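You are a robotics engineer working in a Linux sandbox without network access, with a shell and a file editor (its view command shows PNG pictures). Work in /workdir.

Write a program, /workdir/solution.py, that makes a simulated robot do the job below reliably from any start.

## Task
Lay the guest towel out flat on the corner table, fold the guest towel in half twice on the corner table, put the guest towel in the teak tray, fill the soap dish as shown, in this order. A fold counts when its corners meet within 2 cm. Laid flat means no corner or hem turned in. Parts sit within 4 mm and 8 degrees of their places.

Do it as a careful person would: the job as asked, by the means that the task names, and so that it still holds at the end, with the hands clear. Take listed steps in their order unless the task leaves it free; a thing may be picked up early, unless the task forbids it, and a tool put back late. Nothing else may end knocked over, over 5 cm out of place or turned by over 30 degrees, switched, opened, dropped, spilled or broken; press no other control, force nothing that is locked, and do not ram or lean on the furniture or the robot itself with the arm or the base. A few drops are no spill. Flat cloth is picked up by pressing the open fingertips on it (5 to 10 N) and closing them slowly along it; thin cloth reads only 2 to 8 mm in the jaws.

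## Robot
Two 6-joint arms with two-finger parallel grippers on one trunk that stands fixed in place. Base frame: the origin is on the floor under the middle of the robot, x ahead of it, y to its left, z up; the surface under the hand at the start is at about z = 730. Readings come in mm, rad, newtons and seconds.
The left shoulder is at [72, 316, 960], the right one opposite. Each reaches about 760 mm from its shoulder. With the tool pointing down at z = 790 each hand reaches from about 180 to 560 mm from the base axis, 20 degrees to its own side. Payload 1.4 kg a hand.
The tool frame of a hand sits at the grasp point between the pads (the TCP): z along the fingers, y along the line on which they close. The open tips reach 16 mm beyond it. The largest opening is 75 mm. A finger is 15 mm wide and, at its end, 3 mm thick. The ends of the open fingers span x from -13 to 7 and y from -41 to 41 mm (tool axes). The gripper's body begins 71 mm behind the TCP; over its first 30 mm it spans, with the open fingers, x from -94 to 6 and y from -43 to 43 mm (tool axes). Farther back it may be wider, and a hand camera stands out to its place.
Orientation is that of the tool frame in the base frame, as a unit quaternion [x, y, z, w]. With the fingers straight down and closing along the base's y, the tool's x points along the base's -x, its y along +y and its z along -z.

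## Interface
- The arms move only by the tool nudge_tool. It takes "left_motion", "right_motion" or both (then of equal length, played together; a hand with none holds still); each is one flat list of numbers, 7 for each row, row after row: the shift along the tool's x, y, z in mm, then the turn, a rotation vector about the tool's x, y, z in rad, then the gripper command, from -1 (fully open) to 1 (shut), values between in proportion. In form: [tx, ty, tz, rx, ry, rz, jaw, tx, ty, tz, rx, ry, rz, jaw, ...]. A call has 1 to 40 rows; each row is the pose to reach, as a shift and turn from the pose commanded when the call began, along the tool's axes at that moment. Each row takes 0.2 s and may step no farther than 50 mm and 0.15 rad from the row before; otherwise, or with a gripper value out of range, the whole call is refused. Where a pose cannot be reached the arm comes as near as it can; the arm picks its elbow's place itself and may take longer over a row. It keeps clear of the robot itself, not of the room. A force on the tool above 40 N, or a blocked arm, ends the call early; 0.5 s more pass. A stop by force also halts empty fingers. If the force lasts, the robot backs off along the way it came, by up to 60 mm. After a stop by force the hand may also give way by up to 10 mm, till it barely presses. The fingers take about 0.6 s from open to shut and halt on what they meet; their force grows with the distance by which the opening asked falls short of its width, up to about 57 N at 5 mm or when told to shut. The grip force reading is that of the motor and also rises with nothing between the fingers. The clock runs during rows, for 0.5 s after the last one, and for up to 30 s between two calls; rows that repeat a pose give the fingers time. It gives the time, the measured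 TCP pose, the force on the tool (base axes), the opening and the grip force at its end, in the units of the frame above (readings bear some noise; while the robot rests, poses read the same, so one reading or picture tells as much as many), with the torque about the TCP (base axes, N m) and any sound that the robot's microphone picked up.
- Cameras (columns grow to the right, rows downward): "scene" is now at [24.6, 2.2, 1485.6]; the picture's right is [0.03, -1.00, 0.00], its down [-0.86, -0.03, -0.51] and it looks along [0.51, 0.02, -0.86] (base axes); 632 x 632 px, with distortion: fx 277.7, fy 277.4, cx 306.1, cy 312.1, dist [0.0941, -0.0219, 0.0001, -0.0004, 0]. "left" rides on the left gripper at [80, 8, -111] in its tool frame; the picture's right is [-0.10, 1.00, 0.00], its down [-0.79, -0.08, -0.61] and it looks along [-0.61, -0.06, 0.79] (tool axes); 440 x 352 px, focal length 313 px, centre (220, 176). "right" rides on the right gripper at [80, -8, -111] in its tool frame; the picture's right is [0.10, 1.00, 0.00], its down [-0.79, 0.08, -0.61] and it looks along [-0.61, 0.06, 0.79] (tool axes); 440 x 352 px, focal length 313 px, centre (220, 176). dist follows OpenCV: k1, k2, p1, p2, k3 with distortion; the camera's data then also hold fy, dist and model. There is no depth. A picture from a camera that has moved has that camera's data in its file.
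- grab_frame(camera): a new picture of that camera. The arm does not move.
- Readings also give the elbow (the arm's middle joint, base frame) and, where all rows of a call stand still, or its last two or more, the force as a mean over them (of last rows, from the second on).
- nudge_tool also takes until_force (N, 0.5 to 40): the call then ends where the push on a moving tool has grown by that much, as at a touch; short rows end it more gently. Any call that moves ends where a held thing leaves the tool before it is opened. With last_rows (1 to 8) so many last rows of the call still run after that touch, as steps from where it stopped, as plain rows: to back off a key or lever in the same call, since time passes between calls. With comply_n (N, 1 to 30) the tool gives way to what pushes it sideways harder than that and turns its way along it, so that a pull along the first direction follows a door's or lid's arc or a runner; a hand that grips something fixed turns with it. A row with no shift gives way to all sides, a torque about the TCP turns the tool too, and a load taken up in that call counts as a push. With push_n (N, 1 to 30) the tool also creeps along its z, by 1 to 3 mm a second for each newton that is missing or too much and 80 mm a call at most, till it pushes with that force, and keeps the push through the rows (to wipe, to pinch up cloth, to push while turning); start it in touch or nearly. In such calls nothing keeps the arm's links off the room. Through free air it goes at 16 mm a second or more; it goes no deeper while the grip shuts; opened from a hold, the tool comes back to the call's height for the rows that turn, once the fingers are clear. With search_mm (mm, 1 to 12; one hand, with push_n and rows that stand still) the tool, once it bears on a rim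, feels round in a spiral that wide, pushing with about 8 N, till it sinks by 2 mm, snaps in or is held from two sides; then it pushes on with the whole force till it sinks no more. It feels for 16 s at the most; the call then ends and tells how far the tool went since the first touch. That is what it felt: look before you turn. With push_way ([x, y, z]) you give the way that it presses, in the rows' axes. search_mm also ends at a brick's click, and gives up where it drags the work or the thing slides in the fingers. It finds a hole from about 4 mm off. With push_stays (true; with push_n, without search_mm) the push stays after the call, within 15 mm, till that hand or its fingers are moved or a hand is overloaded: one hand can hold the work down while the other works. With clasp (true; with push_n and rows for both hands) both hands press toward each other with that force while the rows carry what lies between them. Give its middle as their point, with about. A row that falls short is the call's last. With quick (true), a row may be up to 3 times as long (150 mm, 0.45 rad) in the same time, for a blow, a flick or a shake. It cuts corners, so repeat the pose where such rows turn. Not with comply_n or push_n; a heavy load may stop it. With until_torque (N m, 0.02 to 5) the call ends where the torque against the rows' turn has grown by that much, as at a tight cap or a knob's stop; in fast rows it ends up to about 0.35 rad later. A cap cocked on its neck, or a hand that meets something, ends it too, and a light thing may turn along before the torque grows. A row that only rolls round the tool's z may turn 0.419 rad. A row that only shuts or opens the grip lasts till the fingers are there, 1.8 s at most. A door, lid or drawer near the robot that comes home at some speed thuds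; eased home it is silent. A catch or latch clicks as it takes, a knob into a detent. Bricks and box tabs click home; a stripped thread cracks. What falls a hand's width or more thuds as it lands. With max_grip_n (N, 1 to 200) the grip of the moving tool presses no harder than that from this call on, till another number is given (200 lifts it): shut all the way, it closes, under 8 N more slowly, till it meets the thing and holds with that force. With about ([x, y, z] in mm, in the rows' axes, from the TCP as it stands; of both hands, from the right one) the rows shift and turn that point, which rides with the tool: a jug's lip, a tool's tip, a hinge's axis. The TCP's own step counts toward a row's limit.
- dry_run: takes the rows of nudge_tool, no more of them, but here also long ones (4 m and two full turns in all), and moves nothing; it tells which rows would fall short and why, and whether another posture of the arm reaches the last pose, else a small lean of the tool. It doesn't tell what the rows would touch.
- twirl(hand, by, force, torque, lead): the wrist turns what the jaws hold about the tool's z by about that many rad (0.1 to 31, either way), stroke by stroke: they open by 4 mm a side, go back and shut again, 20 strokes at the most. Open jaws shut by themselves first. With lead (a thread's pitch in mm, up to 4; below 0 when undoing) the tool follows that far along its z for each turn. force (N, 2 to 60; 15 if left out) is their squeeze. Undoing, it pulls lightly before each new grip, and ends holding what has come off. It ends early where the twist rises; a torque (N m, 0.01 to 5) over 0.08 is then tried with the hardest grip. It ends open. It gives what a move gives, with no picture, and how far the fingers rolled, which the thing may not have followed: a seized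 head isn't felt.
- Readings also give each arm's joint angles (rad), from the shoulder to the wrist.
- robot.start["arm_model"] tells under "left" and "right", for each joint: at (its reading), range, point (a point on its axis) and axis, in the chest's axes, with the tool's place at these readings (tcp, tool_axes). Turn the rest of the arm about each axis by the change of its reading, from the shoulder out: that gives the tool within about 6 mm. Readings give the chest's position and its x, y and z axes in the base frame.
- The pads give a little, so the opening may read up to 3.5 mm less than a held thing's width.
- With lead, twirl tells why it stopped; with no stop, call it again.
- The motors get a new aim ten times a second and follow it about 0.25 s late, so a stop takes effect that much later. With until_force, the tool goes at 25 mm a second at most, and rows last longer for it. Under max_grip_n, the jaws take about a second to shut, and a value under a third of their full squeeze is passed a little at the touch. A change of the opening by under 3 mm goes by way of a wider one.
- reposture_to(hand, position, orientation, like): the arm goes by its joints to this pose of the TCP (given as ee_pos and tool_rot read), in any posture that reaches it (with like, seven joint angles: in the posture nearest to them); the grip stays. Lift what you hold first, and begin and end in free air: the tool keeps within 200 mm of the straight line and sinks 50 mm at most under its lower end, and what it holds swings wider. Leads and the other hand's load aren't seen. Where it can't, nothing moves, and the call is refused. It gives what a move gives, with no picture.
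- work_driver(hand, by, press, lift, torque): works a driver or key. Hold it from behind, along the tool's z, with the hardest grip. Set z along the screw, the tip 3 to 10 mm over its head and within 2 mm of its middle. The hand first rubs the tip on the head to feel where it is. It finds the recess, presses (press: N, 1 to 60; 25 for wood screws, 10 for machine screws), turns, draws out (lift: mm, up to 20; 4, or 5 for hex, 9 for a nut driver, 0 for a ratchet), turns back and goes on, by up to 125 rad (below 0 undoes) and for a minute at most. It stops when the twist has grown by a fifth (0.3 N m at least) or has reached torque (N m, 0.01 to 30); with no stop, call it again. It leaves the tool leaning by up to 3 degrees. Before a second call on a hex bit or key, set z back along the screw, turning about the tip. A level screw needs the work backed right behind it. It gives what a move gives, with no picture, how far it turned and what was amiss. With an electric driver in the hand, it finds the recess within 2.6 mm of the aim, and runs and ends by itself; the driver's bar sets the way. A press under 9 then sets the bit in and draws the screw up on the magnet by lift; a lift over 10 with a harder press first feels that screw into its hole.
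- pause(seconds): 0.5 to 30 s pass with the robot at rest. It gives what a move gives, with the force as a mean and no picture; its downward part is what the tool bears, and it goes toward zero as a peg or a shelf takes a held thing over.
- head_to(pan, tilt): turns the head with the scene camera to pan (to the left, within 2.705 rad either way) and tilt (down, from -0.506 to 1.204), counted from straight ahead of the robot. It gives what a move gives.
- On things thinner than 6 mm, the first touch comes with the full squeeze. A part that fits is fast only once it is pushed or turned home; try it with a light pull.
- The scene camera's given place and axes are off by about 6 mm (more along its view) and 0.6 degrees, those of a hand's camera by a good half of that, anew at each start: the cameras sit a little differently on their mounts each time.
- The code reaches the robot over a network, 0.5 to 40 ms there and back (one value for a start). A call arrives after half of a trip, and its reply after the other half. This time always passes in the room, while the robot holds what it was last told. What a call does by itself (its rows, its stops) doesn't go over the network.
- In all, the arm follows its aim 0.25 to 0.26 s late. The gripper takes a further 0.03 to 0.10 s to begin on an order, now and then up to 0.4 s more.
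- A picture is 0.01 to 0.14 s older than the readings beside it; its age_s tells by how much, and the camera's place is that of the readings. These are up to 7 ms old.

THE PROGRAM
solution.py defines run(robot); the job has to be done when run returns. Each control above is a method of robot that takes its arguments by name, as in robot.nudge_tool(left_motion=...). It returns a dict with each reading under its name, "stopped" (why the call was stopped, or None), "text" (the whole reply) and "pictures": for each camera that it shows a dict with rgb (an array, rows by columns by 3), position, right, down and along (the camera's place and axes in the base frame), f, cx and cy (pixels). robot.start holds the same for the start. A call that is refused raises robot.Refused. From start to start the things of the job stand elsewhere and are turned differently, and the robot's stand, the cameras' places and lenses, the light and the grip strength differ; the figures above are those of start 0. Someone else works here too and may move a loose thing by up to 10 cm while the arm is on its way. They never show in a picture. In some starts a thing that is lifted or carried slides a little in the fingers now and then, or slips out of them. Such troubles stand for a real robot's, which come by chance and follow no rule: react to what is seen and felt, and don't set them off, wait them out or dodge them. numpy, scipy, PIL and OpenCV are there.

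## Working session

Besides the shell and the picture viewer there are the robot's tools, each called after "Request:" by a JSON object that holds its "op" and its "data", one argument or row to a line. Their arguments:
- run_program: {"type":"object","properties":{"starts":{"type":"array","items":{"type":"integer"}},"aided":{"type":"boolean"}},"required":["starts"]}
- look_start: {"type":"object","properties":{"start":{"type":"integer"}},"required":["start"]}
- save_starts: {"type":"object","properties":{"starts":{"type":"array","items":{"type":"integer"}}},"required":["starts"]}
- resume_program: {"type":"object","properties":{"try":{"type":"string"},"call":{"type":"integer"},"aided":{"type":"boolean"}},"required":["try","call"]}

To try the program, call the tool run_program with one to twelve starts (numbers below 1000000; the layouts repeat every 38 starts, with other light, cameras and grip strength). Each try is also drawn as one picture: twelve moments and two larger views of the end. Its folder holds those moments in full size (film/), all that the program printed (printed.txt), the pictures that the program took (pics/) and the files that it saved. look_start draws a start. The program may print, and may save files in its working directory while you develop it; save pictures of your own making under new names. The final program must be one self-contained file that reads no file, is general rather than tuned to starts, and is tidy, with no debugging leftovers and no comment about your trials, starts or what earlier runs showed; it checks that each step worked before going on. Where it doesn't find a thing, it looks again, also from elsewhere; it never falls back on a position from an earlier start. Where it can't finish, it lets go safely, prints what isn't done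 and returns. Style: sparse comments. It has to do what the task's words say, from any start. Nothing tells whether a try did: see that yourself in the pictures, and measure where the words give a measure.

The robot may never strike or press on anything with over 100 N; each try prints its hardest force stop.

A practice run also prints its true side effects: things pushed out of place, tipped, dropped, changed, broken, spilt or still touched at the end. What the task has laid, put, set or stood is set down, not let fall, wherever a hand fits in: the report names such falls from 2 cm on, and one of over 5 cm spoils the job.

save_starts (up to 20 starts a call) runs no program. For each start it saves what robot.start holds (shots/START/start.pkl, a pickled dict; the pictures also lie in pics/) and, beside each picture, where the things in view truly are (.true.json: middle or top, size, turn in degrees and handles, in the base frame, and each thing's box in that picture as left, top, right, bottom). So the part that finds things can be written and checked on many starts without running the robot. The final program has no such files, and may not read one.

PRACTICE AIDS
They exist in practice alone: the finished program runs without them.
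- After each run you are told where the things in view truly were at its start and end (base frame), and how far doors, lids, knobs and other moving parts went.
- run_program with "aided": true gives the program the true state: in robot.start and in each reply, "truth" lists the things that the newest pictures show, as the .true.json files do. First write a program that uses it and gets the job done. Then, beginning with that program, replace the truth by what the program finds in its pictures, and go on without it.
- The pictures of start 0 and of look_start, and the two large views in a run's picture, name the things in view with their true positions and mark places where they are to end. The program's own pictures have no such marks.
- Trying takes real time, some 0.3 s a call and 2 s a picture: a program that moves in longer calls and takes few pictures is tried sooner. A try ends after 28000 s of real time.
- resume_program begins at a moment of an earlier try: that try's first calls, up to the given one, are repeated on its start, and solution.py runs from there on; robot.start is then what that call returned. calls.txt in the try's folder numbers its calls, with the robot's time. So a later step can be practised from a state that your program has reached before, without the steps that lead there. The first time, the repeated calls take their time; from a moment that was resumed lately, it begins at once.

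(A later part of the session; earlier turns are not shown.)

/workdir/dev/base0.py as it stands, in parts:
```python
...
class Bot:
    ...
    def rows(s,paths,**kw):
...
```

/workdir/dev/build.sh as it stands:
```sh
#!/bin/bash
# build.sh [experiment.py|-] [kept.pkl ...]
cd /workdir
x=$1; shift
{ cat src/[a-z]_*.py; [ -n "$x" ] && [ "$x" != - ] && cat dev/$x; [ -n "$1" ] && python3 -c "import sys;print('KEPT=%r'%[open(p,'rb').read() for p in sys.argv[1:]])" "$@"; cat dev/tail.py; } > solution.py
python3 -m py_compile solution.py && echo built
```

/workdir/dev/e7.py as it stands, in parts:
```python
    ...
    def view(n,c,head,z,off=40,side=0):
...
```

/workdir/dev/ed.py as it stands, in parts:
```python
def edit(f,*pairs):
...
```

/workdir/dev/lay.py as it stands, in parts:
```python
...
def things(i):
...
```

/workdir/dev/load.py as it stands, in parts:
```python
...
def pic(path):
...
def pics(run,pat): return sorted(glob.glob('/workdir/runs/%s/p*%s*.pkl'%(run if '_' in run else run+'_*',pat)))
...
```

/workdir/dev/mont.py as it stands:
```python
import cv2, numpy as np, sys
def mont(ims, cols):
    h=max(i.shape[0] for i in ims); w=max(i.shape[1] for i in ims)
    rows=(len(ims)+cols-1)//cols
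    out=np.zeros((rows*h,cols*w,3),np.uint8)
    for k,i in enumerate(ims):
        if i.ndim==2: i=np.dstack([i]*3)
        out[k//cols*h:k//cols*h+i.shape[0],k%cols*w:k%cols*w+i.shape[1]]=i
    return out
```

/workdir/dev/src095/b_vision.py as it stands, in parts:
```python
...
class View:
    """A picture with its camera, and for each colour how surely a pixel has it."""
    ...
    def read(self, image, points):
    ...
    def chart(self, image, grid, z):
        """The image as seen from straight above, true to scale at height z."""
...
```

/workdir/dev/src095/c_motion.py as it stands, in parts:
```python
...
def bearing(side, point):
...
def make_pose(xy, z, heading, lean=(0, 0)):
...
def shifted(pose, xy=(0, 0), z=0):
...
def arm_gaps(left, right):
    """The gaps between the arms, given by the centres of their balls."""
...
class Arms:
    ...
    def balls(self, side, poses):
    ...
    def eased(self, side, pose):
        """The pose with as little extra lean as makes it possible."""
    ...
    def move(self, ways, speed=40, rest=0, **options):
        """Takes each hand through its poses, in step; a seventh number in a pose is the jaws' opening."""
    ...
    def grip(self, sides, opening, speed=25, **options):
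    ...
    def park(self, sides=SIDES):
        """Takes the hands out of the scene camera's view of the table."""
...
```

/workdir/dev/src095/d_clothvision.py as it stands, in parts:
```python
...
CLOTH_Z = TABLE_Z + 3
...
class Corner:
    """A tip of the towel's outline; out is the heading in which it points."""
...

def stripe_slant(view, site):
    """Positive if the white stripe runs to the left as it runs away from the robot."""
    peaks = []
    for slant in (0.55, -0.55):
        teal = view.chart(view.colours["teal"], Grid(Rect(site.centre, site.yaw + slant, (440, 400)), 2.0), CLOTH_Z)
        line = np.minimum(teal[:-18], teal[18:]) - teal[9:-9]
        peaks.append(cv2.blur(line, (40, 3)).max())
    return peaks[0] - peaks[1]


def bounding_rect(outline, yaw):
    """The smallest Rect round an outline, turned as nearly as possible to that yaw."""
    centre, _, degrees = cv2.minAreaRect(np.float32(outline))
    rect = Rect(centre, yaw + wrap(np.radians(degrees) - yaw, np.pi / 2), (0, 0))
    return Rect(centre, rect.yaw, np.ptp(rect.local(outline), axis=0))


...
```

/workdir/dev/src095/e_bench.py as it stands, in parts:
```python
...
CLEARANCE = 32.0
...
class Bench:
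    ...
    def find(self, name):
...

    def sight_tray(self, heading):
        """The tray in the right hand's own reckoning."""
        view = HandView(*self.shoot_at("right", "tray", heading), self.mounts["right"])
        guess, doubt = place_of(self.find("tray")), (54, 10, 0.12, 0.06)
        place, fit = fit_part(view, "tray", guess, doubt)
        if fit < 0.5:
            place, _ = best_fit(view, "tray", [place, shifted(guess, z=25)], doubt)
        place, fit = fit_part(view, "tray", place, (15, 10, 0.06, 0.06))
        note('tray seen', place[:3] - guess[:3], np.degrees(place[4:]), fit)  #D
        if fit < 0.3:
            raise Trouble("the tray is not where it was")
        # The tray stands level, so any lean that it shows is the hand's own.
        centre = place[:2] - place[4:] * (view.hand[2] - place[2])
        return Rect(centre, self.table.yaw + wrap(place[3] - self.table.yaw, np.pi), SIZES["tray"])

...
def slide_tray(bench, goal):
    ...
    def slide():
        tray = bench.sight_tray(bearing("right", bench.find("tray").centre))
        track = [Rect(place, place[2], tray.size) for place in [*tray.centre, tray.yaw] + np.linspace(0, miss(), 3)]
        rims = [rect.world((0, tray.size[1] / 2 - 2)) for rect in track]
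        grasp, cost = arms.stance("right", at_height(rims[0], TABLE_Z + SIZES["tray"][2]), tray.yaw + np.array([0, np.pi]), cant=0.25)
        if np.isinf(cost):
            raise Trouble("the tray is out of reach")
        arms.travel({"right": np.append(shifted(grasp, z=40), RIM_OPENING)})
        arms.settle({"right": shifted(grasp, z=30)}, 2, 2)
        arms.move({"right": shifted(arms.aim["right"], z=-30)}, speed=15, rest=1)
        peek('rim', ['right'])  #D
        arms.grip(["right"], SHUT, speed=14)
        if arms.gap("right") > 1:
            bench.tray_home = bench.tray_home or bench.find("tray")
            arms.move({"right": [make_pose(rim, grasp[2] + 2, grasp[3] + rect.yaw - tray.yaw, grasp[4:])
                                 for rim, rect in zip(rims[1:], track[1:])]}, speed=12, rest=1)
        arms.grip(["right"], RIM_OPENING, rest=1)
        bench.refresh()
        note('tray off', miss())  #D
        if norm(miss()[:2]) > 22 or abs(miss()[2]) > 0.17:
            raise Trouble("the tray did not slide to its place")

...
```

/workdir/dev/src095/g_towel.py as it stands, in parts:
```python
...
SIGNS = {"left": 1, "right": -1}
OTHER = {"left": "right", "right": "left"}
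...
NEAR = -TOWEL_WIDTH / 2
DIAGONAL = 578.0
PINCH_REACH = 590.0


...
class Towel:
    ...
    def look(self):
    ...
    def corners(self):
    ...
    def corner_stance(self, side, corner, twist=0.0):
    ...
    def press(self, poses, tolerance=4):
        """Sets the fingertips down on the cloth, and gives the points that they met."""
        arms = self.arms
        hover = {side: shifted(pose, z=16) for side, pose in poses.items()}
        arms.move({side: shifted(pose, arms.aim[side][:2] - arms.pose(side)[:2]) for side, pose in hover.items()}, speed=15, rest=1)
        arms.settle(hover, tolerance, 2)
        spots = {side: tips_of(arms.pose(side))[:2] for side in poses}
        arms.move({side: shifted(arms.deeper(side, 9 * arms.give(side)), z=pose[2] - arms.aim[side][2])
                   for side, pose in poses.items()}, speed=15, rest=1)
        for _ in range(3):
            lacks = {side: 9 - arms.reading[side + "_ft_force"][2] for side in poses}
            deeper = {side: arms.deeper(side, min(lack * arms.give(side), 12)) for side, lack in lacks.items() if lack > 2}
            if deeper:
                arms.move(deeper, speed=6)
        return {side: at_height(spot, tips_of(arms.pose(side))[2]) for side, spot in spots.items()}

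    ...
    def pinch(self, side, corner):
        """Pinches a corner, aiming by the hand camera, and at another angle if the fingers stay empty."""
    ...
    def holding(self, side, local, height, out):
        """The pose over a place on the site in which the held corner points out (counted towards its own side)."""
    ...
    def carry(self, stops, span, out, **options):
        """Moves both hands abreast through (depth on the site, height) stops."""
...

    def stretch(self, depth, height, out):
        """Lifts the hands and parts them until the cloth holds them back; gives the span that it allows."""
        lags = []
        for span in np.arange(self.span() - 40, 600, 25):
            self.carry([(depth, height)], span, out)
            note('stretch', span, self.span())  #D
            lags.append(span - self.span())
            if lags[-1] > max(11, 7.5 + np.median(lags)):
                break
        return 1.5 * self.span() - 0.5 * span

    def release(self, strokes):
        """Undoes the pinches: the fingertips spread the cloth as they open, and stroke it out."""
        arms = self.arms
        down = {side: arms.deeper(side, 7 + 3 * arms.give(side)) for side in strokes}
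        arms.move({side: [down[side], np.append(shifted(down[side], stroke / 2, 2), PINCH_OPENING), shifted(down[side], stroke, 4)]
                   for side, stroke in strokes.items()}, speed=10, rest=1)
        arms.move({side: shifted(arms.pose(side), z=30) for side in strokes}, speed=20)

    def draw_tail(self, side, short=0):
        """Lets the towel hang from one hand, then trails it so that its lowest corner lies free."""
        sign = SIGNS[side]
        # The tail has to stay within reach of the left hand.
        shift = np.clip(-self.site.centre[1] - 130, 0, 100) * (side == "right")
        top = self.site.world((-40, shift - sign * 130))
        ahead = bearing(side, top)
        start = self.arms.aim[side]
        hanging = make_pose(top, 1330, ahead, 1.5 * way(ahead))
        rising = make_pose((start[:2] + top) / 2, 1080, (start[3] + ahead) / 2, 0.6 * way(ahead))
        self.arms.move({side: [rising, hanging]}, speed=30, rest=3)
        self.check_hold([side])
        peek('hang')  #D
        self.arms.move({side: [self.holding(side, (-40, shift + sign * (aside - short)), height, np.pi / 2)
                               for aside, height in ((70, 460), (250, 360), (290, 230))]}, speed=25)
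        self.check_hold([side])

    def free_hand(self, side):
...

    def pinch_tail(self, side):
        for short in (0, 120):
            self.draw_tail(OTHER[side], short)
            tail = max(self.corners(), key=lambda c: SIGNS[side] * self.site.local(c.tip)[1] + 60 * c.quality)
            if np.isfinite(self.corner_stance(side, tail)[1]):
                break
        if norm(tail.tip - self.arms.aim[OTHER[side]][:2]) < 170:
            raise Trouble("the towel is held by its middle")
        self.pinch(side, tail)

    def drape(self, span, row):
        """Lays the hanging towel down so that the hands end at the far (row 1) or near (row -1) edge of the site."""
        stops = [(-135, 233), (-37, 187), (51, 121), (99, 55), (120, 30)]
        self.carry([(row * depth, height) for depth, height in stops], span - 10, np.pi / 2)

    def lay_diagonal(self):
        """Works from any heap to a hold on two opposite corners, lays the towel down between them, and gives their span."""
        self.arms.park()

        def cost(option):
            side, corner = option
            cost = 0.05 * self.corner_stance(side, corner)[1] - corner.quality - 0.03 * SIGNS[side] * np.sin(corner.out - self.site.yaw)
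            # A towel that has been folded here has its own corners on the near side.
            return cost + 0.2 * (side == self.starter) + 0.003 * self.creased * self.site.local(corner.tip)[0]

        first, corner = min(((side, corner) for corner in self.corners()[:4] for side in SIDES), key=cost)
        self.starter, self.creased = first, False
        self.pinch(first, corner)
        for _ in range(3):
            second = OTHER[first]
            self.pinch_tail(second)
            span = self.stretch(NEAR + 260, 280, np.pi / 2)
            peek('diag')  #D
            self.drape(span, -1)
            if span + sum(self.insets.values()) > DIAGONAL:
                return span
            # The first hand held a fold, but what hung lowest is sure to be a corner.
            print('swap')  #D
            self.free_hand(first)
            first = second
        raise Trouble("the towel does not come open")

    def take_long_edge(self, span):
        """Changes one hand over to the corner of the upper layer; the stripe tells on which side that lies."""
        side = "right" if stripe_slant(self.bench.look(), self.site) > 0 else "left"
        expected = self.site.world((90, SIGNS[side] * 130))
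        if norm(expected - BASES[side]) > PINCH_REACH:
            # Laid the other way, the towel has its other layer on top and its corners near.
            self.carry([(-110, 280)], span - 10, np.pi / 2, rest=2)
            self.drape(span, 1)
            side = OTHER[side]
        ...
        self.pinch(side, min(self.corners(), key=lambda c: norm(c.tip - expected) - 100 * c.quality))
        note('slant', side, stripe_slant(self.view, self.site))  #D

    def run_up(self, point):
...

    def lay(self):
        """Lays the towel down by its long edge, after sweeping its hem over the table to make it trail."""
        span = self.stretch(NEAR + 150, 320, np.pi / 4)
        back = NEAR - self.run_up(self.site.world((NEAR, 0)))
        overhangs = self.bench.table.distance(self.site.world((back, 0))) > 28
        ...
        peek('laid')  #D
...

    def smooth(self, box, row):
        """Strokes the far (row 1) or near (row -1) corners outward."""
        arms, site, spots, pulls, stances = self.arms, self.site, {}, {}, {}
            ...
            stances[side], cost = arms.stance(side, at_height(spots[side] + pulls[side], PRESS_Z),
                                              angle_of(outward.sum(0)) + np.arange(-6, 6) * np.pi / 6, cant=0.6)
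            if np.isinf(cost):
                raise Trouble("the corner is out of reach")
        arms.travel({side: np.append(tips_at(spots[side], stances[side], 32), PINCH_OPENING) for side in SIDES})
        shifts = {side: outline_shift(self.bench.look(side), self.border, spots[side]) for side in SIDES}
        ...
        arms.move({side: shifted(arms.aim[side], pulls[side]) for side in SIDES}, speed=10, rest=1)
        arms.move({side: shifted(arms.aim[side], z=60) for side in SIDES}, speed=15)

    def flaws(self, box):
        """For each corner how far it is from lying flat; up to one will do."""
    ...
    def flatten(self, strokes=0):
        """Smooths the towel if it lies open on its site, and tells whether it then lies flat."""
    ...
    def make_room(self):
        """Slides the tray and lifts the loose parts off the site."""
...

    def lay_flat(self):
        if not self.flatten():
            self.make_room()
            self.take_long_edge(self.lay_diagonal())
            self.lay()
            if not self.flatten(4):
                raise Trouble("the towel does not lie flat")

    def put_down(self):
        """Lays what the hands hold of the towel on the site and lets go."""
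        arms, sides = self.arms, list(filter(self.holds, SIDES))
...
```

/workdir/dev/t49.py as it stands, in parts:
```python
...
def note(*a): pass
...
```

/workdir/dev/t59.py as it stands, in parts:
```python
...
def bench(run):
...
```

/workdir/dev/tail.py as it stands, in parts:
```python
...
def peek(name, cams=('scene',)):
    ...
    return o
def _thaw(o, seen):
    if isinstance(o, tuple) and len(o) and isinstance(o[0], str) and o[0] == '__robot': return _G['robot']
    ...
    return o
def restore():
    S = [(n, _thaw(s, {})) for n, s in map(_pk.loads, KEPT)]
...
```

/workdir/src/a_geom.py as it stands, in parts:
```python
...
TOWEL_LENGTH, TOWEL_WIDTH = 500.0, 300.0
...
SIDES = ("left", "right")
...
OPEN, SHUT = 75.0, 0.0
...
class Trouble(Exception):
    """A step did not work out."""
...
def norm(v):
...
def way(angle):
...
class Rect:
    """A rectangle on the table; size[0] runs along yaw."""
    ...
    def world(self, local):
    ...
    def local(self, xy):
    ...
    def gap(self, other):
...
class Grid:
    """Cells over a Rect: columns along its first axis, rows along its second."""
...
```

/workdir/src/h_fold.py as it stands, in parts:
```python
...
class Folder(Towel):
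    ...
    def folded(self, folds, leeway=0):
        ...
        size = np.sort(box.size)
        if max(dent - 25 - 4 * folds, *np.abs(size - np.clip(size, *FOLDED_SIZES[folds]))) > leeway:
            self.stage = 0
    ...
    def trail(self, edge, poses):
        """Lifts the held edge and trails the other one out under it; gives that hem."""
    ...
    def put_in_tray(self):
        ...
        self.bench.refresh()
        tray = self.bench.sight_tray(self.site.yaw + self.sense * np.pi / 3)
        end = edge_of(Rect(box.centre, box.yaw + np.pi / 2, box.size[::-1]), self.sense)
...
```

View /workdir/v/s.png

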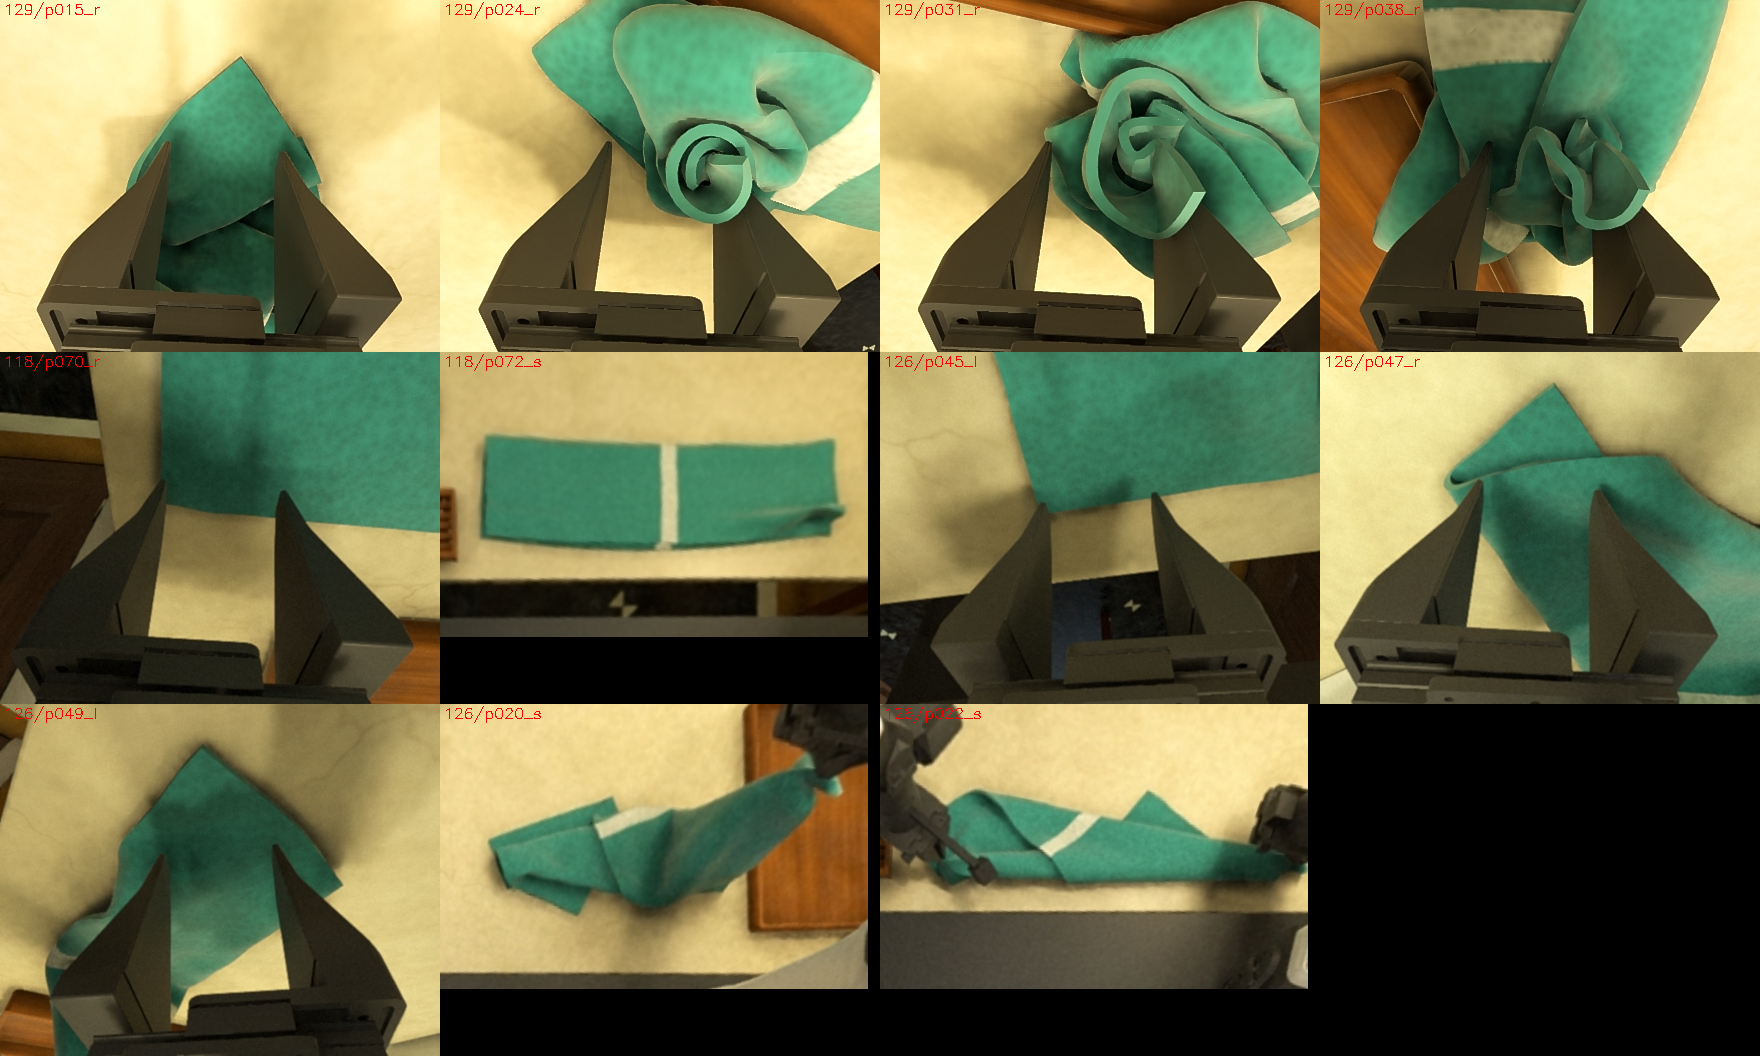

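```bash
cd /workdir; for f in runs/09[56]*/log.txt; do grep -a -A9 'keep q' $f | grep -a -B2 'tray seen' | grep -av pic | cut -c1-70 | tr '\n' ' '; echo; done
rm -rf dev/src096; cp -r src dev/src096; python3 - <<'E'
exec(open('dev/ed.py').read())
edit('d_clothvision', ('def stripe_slant', 'def bounding_rect'), '''def stripe_slant(view, site):
    """How the white stripe runs away from the robot: to the left (1), straight (0) or to the right (-1)."""
    def peak(slant):
        teal = view.chart(view.colours["teal"], Grid(Rect(site.centre, site.yaw + 0.55 * slant, (440, 400)), 2.0), CLOTH_Z)
        line = np.minimum(teal[:-18], teal[18:]) - teal[9:-9]
        return cv2.blur(line, (40 if slant else 90, 3)).max()

    return max((1, 0, -1), key=peak)


''')
E
cat dev/ed.py; sed -n '/^def stripe_slant/,/^def edge_of/p' src/d_clothvision.py
cd dev; cat > t62.py <<'E'
exec(open('/workdir/dev/load.py').read())
import re
for lg in sorted(glob.glob('/workdir/runs/09[3-6]*/log.txt')):
    L=open(lg,errors='ignore').read().split('\n'); run=lg.split('/')[-2]; out=[]; last=[]
    for i,l in enumerate(L):
        m=re.search(r'pic p(\d+)_s',l)
        if m: last.append(m[1])
        if l.startswith('# slant') or l.startswith('# sheen') or l.startswith('# flaws') and 'stretch' in ' '.join(L[i-14:i]):
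            p=pic(pics(run,last[-2 if 'slant' in l else -1])[0])[0]; v=View(p)
            g=Grid(Rect((480,-100),0,(700,1400)),5); c=g.points[v.chart(v.colours['teal'],g,733)>.5].mean(0)
            out.append('%s:%d'%(l.split()[3] if 'slant' in l else l[2:4],stripe_slant(v,Rect(c,0,(300,500)))))
    print(run,*out)
E
python3 t62.py
```

```text
159 t322  r n22 [ 388.  -600.4  937.8] [ 60  34 -50] F [0 1 2] g 73.3 # tray seen [-10.2   0.7  -0.4] [-0.1 -0.2] 0.7 
156 t305  r n23 [ 340.9 -606.6  935.6] [ 55  30 -58] F [-3  2  2] g 74 # tray seen [ 5.3 -7.   0.3] [0.1 0.2] 0.68 
170 t338  r n23 [ 418.9 -554.7  936.2] [ 59  28 -49] F [0 0 1] g 72.7 # tray seen [-9.5 -3.9 -0.3] [-0.  -1.1] 0.67 
182 t354  r n20 [ 421.3 -525.6  934.2] [60 -1 -4] F [-2  1  0] g 73.9 # tray seen [  0.3 -14.2   1. ] [0.1 0.2] 0.76 
241 t484  r n24 [ 465.1 -600.1  937.9] [ 59  52 -52] F [0 0 1] g 73.6 # tray seen [-1.2 -3.8  0. ] [-0.1  1.4] 0.63 
169 t330  r n23 [ 492.8 -505.5  936.9] [ 61  38 -50] F [-1  0  1] g 74 # tray seen [ -0.4 -11.9   0. ] [ 0.1 -0.7] 0.68 
123 t276  r n17 [ 367.1 -525.1  935. ] [-62  -1   1] F [-2  2  0] g 74 # tray seen [-7.2 20.2 -1. ] [ 0.1 -0.2] 0.77 

191 t422  r n24 [ 514.6 -575.4  935.4] [ 59  43 -56] F [0 0 1] g 73.4 # tray seen [20.6  9.6  0.9] [0.3 0.7] 0.65 
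157 t304  r n24 [ 392.1 -623.   935.5] [ 59  54 -53] F [1 0 2] g 74.9 # tray seen [-53.1   6.3  22.1] [-0.8 -2.2] 0.33 


def edit(f,*pairs):
    f='/workdir/src/'+f+'.py'; s=open(f).read()
    for a,b in zip(pairs[::2],pairs[1::2]):
        if isinstance(a,tuple):
            i=s.index(a[0]); j=s.index(a[1],i) if a[1] else len(s); s=s[:i]+b+s[j:]
        else:
            assert a in s,(f,a); s=s.replace(a,b)
    open(f,'w').write(s)
def stripe_slant(view, site):
    """How the white stripe runs away from the robot: to the left (1), straight (0) or to the right (-1)."""
    def peak(slant):
        teal = view.chart(view.colours["teal"], Grid(Rect(site.centre, site.yaw + 0.55 * slant, (440, 400)), 2.0), CLOTH_Z)
        line = np.minimum(teal[:-18], teal[18:]) - teal[9:-9]
        return cv2.blur(line, (40 if slant else 90, 3)).max()

    return max((1, 0, -1), key=peak)


def bounding_rect(outline, yaw):
    """The smallest Rect round an outline, turned as nearly as possible to that yaw."""
    centre, _, degrees = cv2.minAreaRect(np.float32(outline))
    rect = Rect(centre, yaw + wrap(np.radians(degrees) - yaw, np.pi / 2), (0, 0))
    return Rect(centre, rect.yaw, np.ptp(rect.local(outline), axis=0))


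def edge_of(rect, end=1):
093_start51 -0.67:-1 fl:0
093_start54 -0.85:-1 fl:0
093_start56 -0.79:-1 fl:0
093_start57 -0.87:-1 fl:0 -0.83:-1 fl:0 0.61:1 fl:0
093_start69 -0.85:-1 fl:0 -0.88:-1 fl:0
093_start73 -0.82:-1 fl:0 0.82:1 fl:0
094_start38 -0.52:-1 fl:0
094_start41 -0.88:-1 fl:0
094_start44 -0.88:-1 fl:0 -0.55:-1 fl:0
094_start46 -0.86:-1 -0.99:-1 fl:0
094_start58 -0.87:-1 fl:0
094_start70 -0.87:-1 fl:0
095_start103 -0.88:-1 fl:0 sh:0
095_start110 -0.89:-1 fl:0 sh:0
095_start77 -0.86:-1 fl:0 sh:0
095_start83 -0.83:-1 fl:0 sh:0
095_start87 -0.69:-1 fl:0 sh:0
095_start98 -0.87:-1 fl:0 sh:0
096_start116 -0.89:-1 fl:0 sh:0
096_start118 -0.93:-1 fl:0 -0.83:-1 fl:0 sh:0
096_start123 -0.89:-1 0.44:1 fl:0 sh:0
096_start124 -0.85:-1 fl:0 sh:0
096_start126 -0.45:-1
096_start129
```

```bash
cd /workdir; python3 - <<'E'
exec(open('dev/ed.py').read())
edit('e_bench', '''    def sight_tray(self, heading):
        """The tray in the right hand's own reckoning."""
''', '''    def sight_tray(self):
        """The tray in the right hand's own reckoning."""
        heading = bearing("right", self.find("tray").centre)
''', 'bench.sight_tray(bearing("right", bench.find("tray").centre))', 'bench.sight_tray()')
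edit('h_fold', 'self.bench.sight_tray(self.site.yaw + self.sense * np.pi / 3)', 'self.bench.sight_tray()',
 'dent - 25 - 4 * folds', 'dent - (38 if folds else 25)')
edit('g_towel',
"DIAGONAL = 578.0\n", "DIAGONAL = 578.0\nLONG_SPAN = 340.0\n",
('    def stretch(self', '    def release('), '''    def stretch(self, depth, height, out):
        """Lifts the hands and parts them until the cloth holds them back; gives the span that it allows."""
        lags = []
        for span in np.arange(self.span() - 40, 600, 25):
            poses = {side: self.holding(side, (depth, SIGNS[side] * span / 2), height, out) for side in SIDES}
            if arm_gaps(*[self.arms.balls(side, self.arms.eased(side, pose)) for side, pose in poses.items()]) < 8:
                continue
            self.carry([(depth, height)], span, out)
            note('stretch', span, self.span())  #D
            lags.append(span - self.span())
            if lags[-1] > min(max(11, 7.5 + np.median(lags)), 30):
                break
        return 1.5 * self.span() - 0.5 * span

''',
'def draw_tail(self, side, short=0):', 'def draw_tail(self, side, short=0, low=False):',
'''        self.arms.move({side: [self.holding(side, (-40, shift + sign * (aside - short)), height, np.pi / 2)
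                               for aside, height in ((70, 460), (250, 360), (290, 230))]}, speed=25)
''', '''        stops = [(-30, 260, 0), (130, 150, 0.4), (270, 95, 0.7)] if low else [(70, 460, 0), (250, 360, 0), (290, 230, 0)]
        self.arms.move({side: [self.holding(side, (-40, shift + sign * (aside - short)), height, np.pi / 2)
                               + make_pose((0, 0), 0, 0, -sign * lean * self.site.axes[1]) for aside, height, lean in stops]}, speed=25)
''',
('    def pinch_tail(self', '    def drape('), '''    def pinch_tail(self, side):
        arms, holder, short, low = self.arms, OTHER[side], 0, False
        for _ in range(3):
            self.draw_tail(holder, short, low)
            tail = max(self.corners(), key=lambda c: SIGNS[side] * self.site.local(c.tip)[1] + 60 * c.quality)
            stance, cost = self.corner_stance(side, tail)
            note('tail', tail.tip, norm(tail.tip - arms.aim[holder][:2]), cost, arm_gaps(arms.balls(side, shifted(stance, z=100)), arms.balls(holder, arms.aim[holder])))  #D
            if norm(tail.tip - arms.aim[holder][:2]) < 170 and not low:
                # Held by its middle, the towel hangs too short to trail.
                low = True
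            elif np.isinf(cost) and not short:
                short = 120
            else:
                break
        if arm_gaps(arms.balls(side, shifted(stance, z=100)), arms.balls(holder, arms.aim[holder])) < 8:
            raise Trouble("the towel is too bunched for both hands")
        self.pinch(side, tail)

''',
('    def lay_diagonal(self', '        def cost(option)'), '''    def pinch_heap(self):
        """Pinches the most promising tip of the heap, and tells with which hand."""
        self.arms.park()

''',
('''        for _ in range(3):
            second = OTHER[first]''', '        expected = self.site.world((90'), '''        return first

    def open_out(self):
        """Works from any heap to a hold on the corners of a long edge; gives the span of the hands."""
        holder = self.pinch_heap()
        # Whatever one hand holds, what hangs lowest is a corner; so the hands take turns.
        for _ in range(5):
            holder = OTHER[holder]
            self.pinch_tail(holder)
            span = self.stretch(NEAR + 260, 280, np.pi / 2)
            peek('diag')  #D
            if span > LONG_SPAN:
                self.drape(span, -1)
                length, slant = span + sum(self.insets.values()), stripe_slant(self.bench.look(), self.site)
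                note('slant', length, slant)  #D
                if length < (DIAGONAL if slant else TOWEL_LENGTH + 40):
                    print('swap')  #D
                    self.free_hand(OTHER[holder])
                    continue
                if slant:
                    holder = self.take_long_edge(span, slant)
                span = self.stretch(NEAR + 150, 320, np.pi / 4)
            if span > LONG_SPAN:
                return span
            print('short')  #D
            self.arms.grip([OTHER[holder]], OPEN, rest=3)
            self.arms.move({OTHER[holder]: shifted(self.arms.aim[OTHER[holder]], -60 * SIGNS[holder] * self.site.axes[1], 60)}, speed=20)
            self.arms.park([OTHER[holder]])
        raise Trouble("the towel does not come open")

    def take_long_edge(self, span, slant):
        """Changes one hand over from the diagonal to the corner of the upper layer, and tells which hand."""
        side = "right" if slant > 0 else "left"
''',
"        note('slant', side, stripe_slant(self.view, self.site))  #D\n", "        return side\n",
'def lay(self):', 'def lay(self, span):',
"        span = self.stretch(NEAR + 150, 320, np.pi / 4)\n        back = NEAR", "        back = NEAR",
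('    def lay_flat(self', '    def put_down('), '''    def lay_flat(self):
        self.make_room()
        if not self.flatten(2):
            self.lay(self.open_out())
            if not self.flatten():
                self.make_room()
                if not self.flatten(4):
                    raise Trouble("the towel does not lie flat")

''')
E
sed -n '/def pinch_heap/,/def run_up/p' src/g_towel.py; grep -a '# gap' runs/09[56]*/log.txt | awk '{print $1,$3}' | sed 's/runs.0..//; s/.log.txt:#//' | awk '$2<16' | tr '\n' ' '; cat dev/t59.py | head -30; ls dev | tr '\n' ' '
```

```text
    def pinch_heap(self):
        """Pinches the most promising tip of the heap, and tells with which hand."""
        self.arms.park()

        def cost(option):
            side, corner = option
            cost = 0.05 * self.corner_stance(side, corner)[1] - corner.quality - 0.03 * SIGNS[side] * np.sin(corner.out - self.site.yaw)
            # A towel that has been folded here has its own corners on the near side.
            return cost + 0.2 * (side == self.starter) + 0.003 * self.creased * self.site.local(corner.tip)[0]

        first, corner = min(((side, corner) for corner in self.corners()[:4] for side in SIDES), key=cost)
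        self.starter, self.creased = first, False
        self.pinch(first, corner)
        return first

    def open_out(self):
        """Works from any heap to a hold on the corners of a long edge; gives the span of the hands."""
        holder = self.pinch_heap()
        # Whatever one hand holds, what hangs lowest is a corner; so the hands take turns.
        for _ in range(5):
            holder = OTHER[holder]
            self.pinch_tail(holder)
            span = self.stretch(NEAR + 260, 280, np.pi / 2)
            peek('diag')  #D
            if span > LONG_SPAN:
                self.drape(span, -1)
                length, slant = span + sum(self.insets.values()), stripe_slant(self.bench.look(), self.site)
                note('slant', length, slant)  #D
                if length < (DIAGONAL if slant else TOWEL_LENGTH + 40):
                    print('swap')  #D
                    self.free_hand(OTHER[holder])
                    continue
                if slant:
                    holder = self.take_long_edge(span, slant)
                span = self.stretch(NEAR + 150, 320, np.pi / 4)
            if span > LONG_SPAN:
                return span
            print('short')  #D
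            self.arms.grip([OTHER[holder]], OPEN, rest=3)
            self.arms.move({OTHER[holder]: shifted(self.arms.aim[OTHER[holder]], -60 * SIGNS[holder] * self.site.axes[1], 60)}, speed=20)
            self.arms.park([OTHER[holder]])
        raise Trouble("the towel does not come open")

    def take_long_edge(self, span, slant):
        """Changes one hand over from the diagonal to the corner of the upper layer, and tells which hand."""
        side = "right" if slant > 0 else "left"
        expected = self.site.world((90, SIGNS[side] * 130))
        if norm(expected - BASES[side]) > PINCH_REACH:
            # Laid the other way, the towel has its other layer on top and its corners near.
            self.carry([(-110, 280)], span - 10, np.pi / 2, rest=2)
            self.drape(span, 1)
            side = OTHER[side]
            expected = self.site.world((-90, SIGNS[side] * 130))
        self.free_hand(side)
        self.pinch(side, min(self.corners(), key=lambda c: norm(c.tip - expected) - 100 * c.quality))
        return side

    def run_up(self, point):
_start129 7.4 src=open('t46.py').read(); exec(src[:src.index("if __name__")])
def bench(run):
    b=pickle.load(open(sorted(glob.glob('/workdir/runs/%s/keep_*.pkl'%run))[0],'rb'))[1]['w'][3]['bench'][3]
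    def R(o): r=object.__new__(Rect); r.__dict__.update(o[3]); return r
    return R(b['table']),R(b['card'])
def show(run,n,stacked):
    p=pic(pics(run,'%03d'%n)[0])[0]; v=View(p); t,c=bench(run); th=find_things(v,t,c,stacked); im=cv2.resize(bgr(p['rgb']),None,fx=3,fy=3,interpolation=cv2.INTER_CUBIC)
    for k,r in th.items():
        u=3*v.pixels(at_height(r.corners(),730+SIZES[k][2]))+1; poly(im,u); cv2.putText(im,k,tuple(u[0].astype(int)),0,.4,(255,0,0),1)
    poly(im,3*v.pixels(at_height(t.corners(),730))+1,(0,255,0))
    u=(3*v.pixels(at_height(t.world((-60,400)),730))).astype(int); print(run,n,{k:r.centre for k,r in th.items()})
    return label(im[u[1]-130:u[1]+130,max(u[0]-190,0):u[0]+190].copy(),'%s %d'%(run[9:],n))
if __name__=='__main__':
    h=lambda run,n:cv2.resize(label(bgr(pic(pics(run,'%03d'%n)[0])[0]['rgb']),n),None,fx=.74,fy=.74)
    save([show('095_start98',45,[]),show('095_start98',56,['drainer']),h('095_start98',55),h('095_start98',57)],4)
base0.py bt.sh build.sh col.py dishfits.pkl e1.py e2.py e3.py e4.py e5.py e6.py e7.py ed.py feas.py fit0.py fl.sh flats.pkl fs.py kin0.py lamp.py lay.py lg.sh load.py mk2.py mont.py old2_g_towel.py old2_h_fold.py old3_g_towel.py old3_h_fold.py old4_g_towel.py old4_h_fold.py old5_g_towel.py old5_h_fold.py old_c_motion.py old_d_clothvision.py old_g_towel.py old_h_fold.py pairs.py sh.py show.py sites.pkl slants.pkl slim.py src094 src095 src096 t30.py t31.py t32.py t33.py t34.py t35.py t36.py t37.py t38.py t39.py t40.py t41.py t42.py t43.py t44.py t45.py t46.py t47.py t48.py t49.py t50.py t51.py t52.py t53.py t54.py t55.py t56.py t57.py t58.py t59.py t60.py t61.py t62.py t_corner.py t_guard.py t_guard2.py t_guard3.py t_guard4.py t_pair.py t_pair2.py t_pair3.py t_pair4.py t_part.py t_site.py t_survey.py tail.py tc.pkl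 tops.py tr.sh vb.sh x1.py x10.py x11.py x12.py x13.py x14.py x15.py x16.py x17.py x18.py x19.py x2.py x20.py x21.py x22.py x23.py x24.py x25.py x26.py x27.py x28.py x29.py x3.py x30.py x31.py x4.py x40.py x41.py x42.py x5.py x6.py x60.py x7.py x8.py x9.py y41.py z.py 
```

```bash
cd /workdir; sed -n '/def flatten/,$p' src/g_towel.py; sed -n '/def stretch/,/def drape/p' src/g_towel.py; cat dev/t46.py | head -30
```

```text
    def flatten(self, strokes=0):
        """Smooths the towel if it lies open on its site, and tells whether it then lies flat."""
        row = -1
        for left in reversed(range(strokes + 1)):
            box, dent = self.outline()
            if np.abs(self.site.size - box.size).max() > 70 or dent > 100 or norm(box.centre - self.site.centre) > 100:
                break
            flaws = self.flaws(box)
            if max(flaws.values())[0] < 1:
                return True
            if left:
                row = max(flaws, key=lambda corner: flaws[corner][1] - 0.5 * (corner[0] == row))[0]
                self.smooth(box, row)
        return False

    def make_room(self):
        """Slides the tray and lifts the loose parts off the site."""
        bench = self.bench
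        bench.refresh()
        bench.reserved = [self.site, self.outline()[0]]
        if self.site.gap(bench.find("tray")) < CLEARANCE:
            slide_tray(bench, tray_berth(bench, self.site))
        for name in SEATS:
            if name in bench.things and self.site.gap(bench.things[name]) < CLEARANCE:
                part = Part(bench, name)
                persist(part.set_aside, part.put_down, 3)

    def lay_flat(self):
        self.make_room()
        if not self.flatten(2):
            self.lay(self.open_out())
            if not self.flatten():
                self.make_room()
                if not self.flatten(4):
                    raise Trouble("the towel does not lie flat")

    def put_down(self):
        """Lays what the hands hold of the towel on the site and lets go."""
        arms, sides = self.arms, list(filter(self.holds, SIDES))
        arms.park([side for side in SIDES if side not in sides])
        if len(sides) == 1:
            self.draw_tail(*sides)
        if sides:
            arms.move({side: [self.holding(side, (-30, SIGNS[side] * 220 / len(sides)), height, np.pi / 2) for height in (200, 20)]
                       for side in sides}, speed=25)
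        arms.grip(SIDES, OPEN)

    def stretch(self, depth, height, out):
        """Lifts the hands and parts them until the cloth holds them back; gives the span that it allows."""
        lags = []
        for span in np.arange(self.span() - 40, 600, 25):
            poses = {side: self.holding(side, (depth, SIGNS[side] * span / 2), height, out) for side in SIDES}
            if arm_gaps(*[self.arms.balls(side, self.arms.eased(side, pose)) for side, pose in poses.items()]) < 8:
                continue
            self.carry([(depth, height)], span, out)
            note('stretch', span, self.span())  #D
            lags.append(span - self.span())
            if lags[-1] > min(max(11, 7.5 + np.median(lags)), 30):
                break
        return 1.5 * self.span() - 0.5 * span

    def release(self, strokes):
        """Undoes the pinches: the fingertips spread the cloth as they open, and stroke it out."""
        arms = self.arms
        down = {side: arms.deeper(side, 7 + 3 * arms.give(side)) for side in strokes}
        arms.move({side: [down[side], np.append(shifted(down[side], stroke / 2, 2), PINCH_OPENING), shifted(down[side], stroke, 4)]
                   for side, stroke in strokes.items()}, speed=10, rest=1)
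        arms.move({side: shifted(arms.pose(side), z=30) for side in strokes}, speed=20)

    def draw_tail(self, side, short=0, low=False):
        """Lets the towel hang from one hand, then trails it so that its lowest corner lies free."""
        sign = SIGNS[side]
        # The tail has to stay within reach of the left hand.
        shift = np.clip(-self.site.centre[1] - 130, 0, 100) * (side == "right")
        top = self.site.world((-40, shift - sign * 130))
        ahead = bearing(side, top)
        start = self.arms.aim[side]
        hanging = make_pose(top, 1330, ahead, 1.5 * way(ahead))
        rising = make_pose((start[:2] + top) / 2, 1080, (start[3] + ahead) / 2, 0.6 * way(ahead))
        self.arms.move({side: [rising, hanging]}, speed=30, rest=3)
        self.check_hold([side])
        peek('hang')  #D
        stops = [(-30, 260, 0), (130, 150, 0.4), (270, 95, 0.7)] if low else [(70, 460, 0), (250, 360, 0), (290, 230, 0)]
        self.arms.move({side: [self.holding(side, (-40, shift + sign * (aside - short)), height, np.pi / 2)
                               + make_pose((0, 0), 0, 0, -sign * lean * self.site.axes[1]) for aside, height, lean in stops]}, speed=25)
        self.check_hold([side])

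    def free_hand(self, side):
        arms = self.arms
        arms.move({side: shifted(arms.aim[side], -35 * SIGNS[side] * self.site.axes[1], TOUCH_Z + 8 - arms.aim[side][2])})
        self.release({side: np.zeros(2)})
        arms.park([side])

    def pinch_tail(self, side):
        arms, holder, short, low = self.arms, OTHER[side], 0, False
        for _ in range(3):
            self.draw_tail(holder, short, low)
            tail = max(self.corners(), key=lambda c: SIGNS[side] * self.site.local(c.tip)[1] + 60 * c.quality)
            stance, cost = self.corner_stance(side, tail)
            note('tail', tail.tip, norm(tail.tip - arms.aim[holder][:2]), cost, arm_gaps(arms.balls(side, shifted(stance, z=100)), arms.balls(holder, arms.aim[holder])))  #D
            if norm(tail.tip - arms.aim[holder][:2]) < 170 and not low:
                # Held by its middle, the towel hangs too short to trail.
                low = True
            elif np.isinf(cost) and not short:
                short = 120
            else:
                break
        if arm_gaps(arms.balls(side, shifted(stance, z=100)), arms.balls(holder, arms.aim[holder])) < 8:
            raise Trouble("the towel is too bunched for both hands")
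        self.pinch(side, tail)

    def drape(self, span, row):
exec(open('load.py').read())
def calib(run):
    s=pickle.load(open(sorted(glob.glob('/workdir/runs/%s/keep_*.pkl'%run))[0],'rb'))[1]['w'][3]
    return s['bench'][3]['mounts'],s['bench'][3]['arms'][3]['tilt']
def hv(run,n):
    m,t=calib(run); f=pics(run,'%03d'%n)[0]; s='left' if '_l' in f[-12:] else 'right'; p,tr,l=pic(f)
    return handview(p,l,s,m[s],t[s]),tr,p
if __name__=='__main__':
  ims=[]
  print(np.degrees(calib('093_start69')[1]['right']))
  for run,n,name,ds in [('093_start69',k,'tray',[(42,10,.12,.02),(54,20,.12,.06)]) for k in (12,89,93,102,106,110)]+[('093_start54',k,'lid',[(42,20,.25,.02),(42,20,.4,.25)]) for k in (90,92)]+[('093_start54',88,'dish',[(42,20,.25,.02),(42,20,.25,.06)])]:
    v,tr,p=hv(run,n); T=pic(pics(run,'%03d'%(n-1))[0])[1]; T.update(tr); t=T.get(NAMES[name]) or T['vanity tray']
    g=make_pose(t.get('centre') or t['top'],730,np.radians(t['yaw'])+(np.pi/2 if name=='tray' else 0))
    for d in ds:
        t0=time.time(); f,fit=fit_part(v,name,g,d); print(n,name,d,'%.2f'%fit,f[:3]-g[:3],np.degrees(f[3:]-g[3:]),t.get('tilt'),'%.1fs'%(time.time()-t0))
        ims.append(cv2.resize(label(drawpart(bgr(p['rgb']),v,name,f),n),None,fx=.6,fy=.6,interpolation=cv2.INTER_AREA))
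  save(ims,6)
```

```bash
cd /workdir; python3 - <<'E'
exec(open('dev/ed.py').read())
edit('g_towel',
'''        """Strokes the far (row 1) or near (row -1) corners outward."""''', '''        """Strokes the far (row 1) or near (row -1) corners outward; tells whether they were within reach."""''',
'''cant=0.6)
            if np.isinf(cost):
                raise Trouble("the corner is out of reach")
''', '''cant=0.6)
            if np.isinf(cost):
                return False
''',
'''        arms.move({side: shifted(arms.aim[side], z=60) for side in SIDES}, speed=15)
''', '''        arms.move({side: shifted(arms.aim[side], z=60) for side in SIDES}, speed=15)
        return True
''',
'''            if left:
                row = max(flaws, key=lambda corner: flaws[corner][1] - 0.5 * (corner[0] == row))[0]
                self.smooth(box, row)
''', '''            row = max(flaws, key=lambda corner: flaws[corner][1] - 0.5 * (corner[0] == row))[0]
            if not (left and self.smooth(box, row)):
                break
''',
'def make_room(self):', 'def make_room(self, clearance):',
'if self.site.gap(bench.find("tray")) < CLEARANCE:', 'if self.site.gap(bench.find("tray")) < clearance:',
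'self.site.gap(bench.things[name]) < CLEARANCE:', 'self.site.gap(bench.things[name]) < clearance:',
('    def lay_flat(self', '    def put_down('), '''    def lay_flat(self):
        self.make_room(CLEARANCE)
        if not self.flatten(2):
            self.lay(self.open_out())
            self.make_room(CLEARANCE / 4)
            if not self.flatten(4):
                raise Trouble("the towel does not lie flat")

''')
E
cd dev; cat > t63.py <<'E'
exec(open('load.py').read())
def note(*a): print('#',*a)
def peek(*a): pass
_G={'robot':None}
src=open('tail.py').read(); exec(src[src.index('def _thaw'):src.index('def restore')])
for run in ('096_start124','096_start118','096_start123'):
    w=_thaw(pickle.load(open(sorted(glob.glob('/workdir/runs/%s/keep_flat*.pkl'%run))[0],'rb'))[1],{})['w']; a=w.arms
    def send(sides,rows,o):
        for s,g in zip(sides,rows[-1]): a.aim[s]=g
        return True
    a._send=send; a.pose=lambda s:a.aim[s][:6]; w.check_hold=lambda s:None
    t=w.bench.find('tray'); h=bearing('right',t.centre); p=make_pose(t.centre-122*way(h),935,h); print(run,w.site.centre,'tray gap',w.site.gap(t),np.degrees(a.eased('right',p)[3:]))
    for holder in SIDES:
        for short in (0,120):
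            w.draw_tail(holder,short,True); side=OTHER[holder]; o=[]
            for d in (170,220,280):
                c=Corner(a.aim[holder][:2]+[0,SIGNS[side]*d],SIGNS[side]*np.pi/2); st,cost=w.corner_stance(side,c)
                o+=[cost,arm_gaps(a.balls(side,shifted(st,z=100)),a.balls(holder,a.aim[holder]))[0]]
            print(holder,short,a.aim[holder][:3],np.degrees(a.aim[holder][3:6]),np.array(o))
        a.adrift=set(); a.park()
E
python3 t63.py; cd ..; dev/build.sh -
```

```text
096_start124 [ 391.1 -107.3] tray gap 50.090358239396835 [-29.3   0.    0. ]
left 0 [342.9 162.6 844. ] [ 77.2   0.1 -40.1] [  0.3  33.7   0.2  76.3   0.2 136.3]
# gap 29.845276
left 120 [343.2  42.6 844. ] [ 60.9   0.1 -40.1] [  0.2  38.3   0.1  91.6   0.1 149.2]
right 0 [ 344.2 -377.4  844. ] [-74.5  -0.1  40.1] [  0.9  94.7   0.6 125.4   0.4 160.5]
right 120 [ 343.9 -257.4  844. ] [-74.5  -0.1  40.1] [  0.4  53.8   0.3  56.8   0.3 115.6]
096_start118 [ 423.  -214.9] tray gap 66.77691148129577 [-35.9   2.9  -2.9]
left 0 [376.6  54.8 844. ] [-89.6   0.3 -40.1] [  0.2  26.3   0.1  69.8   0.1 124.5]
left 120 [377.5 -65.2 844. ] [-89.6   0.3 -40.1] [  0.1  33.8   0.1  69.3   0.  123.2]
right 0 [ 372.7 -400.4  844. ] [-43.9  -0.3  40.1] [  1.5  88.1   0.9 137.4   0.4 167.5]
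right 120 [ 371.8 -280.4  844. ] [-43.9  -0.3  40.1] [  0.4  64.7   0.4 114.2   0.3 125.7]
096_start123 [421. -60.] tray gap 49.5 [-18.3   0.    0. ]
left 0 [385.5 210.  844. ] [ 87.7   0.  -40.1] [  0.3  19.    0.3  94.    0.2 148.1]
left 120 [385.5  90.  844. ] [ 70.3   0.  -40.1] [  0.2  39.2   0.1  96.5   0.1 145.2]
right 0 [ 385.5 -330.   844. ] [-90.    0.   40.1] [  0.9  87.6   0.6 109.5   0.4 155.1]
right 120 [ 385.5 -210.   844. ] [-87.7   0.   40.1] [  0.4  53.4   0.3  93.1   0.2 144. ]
built
```

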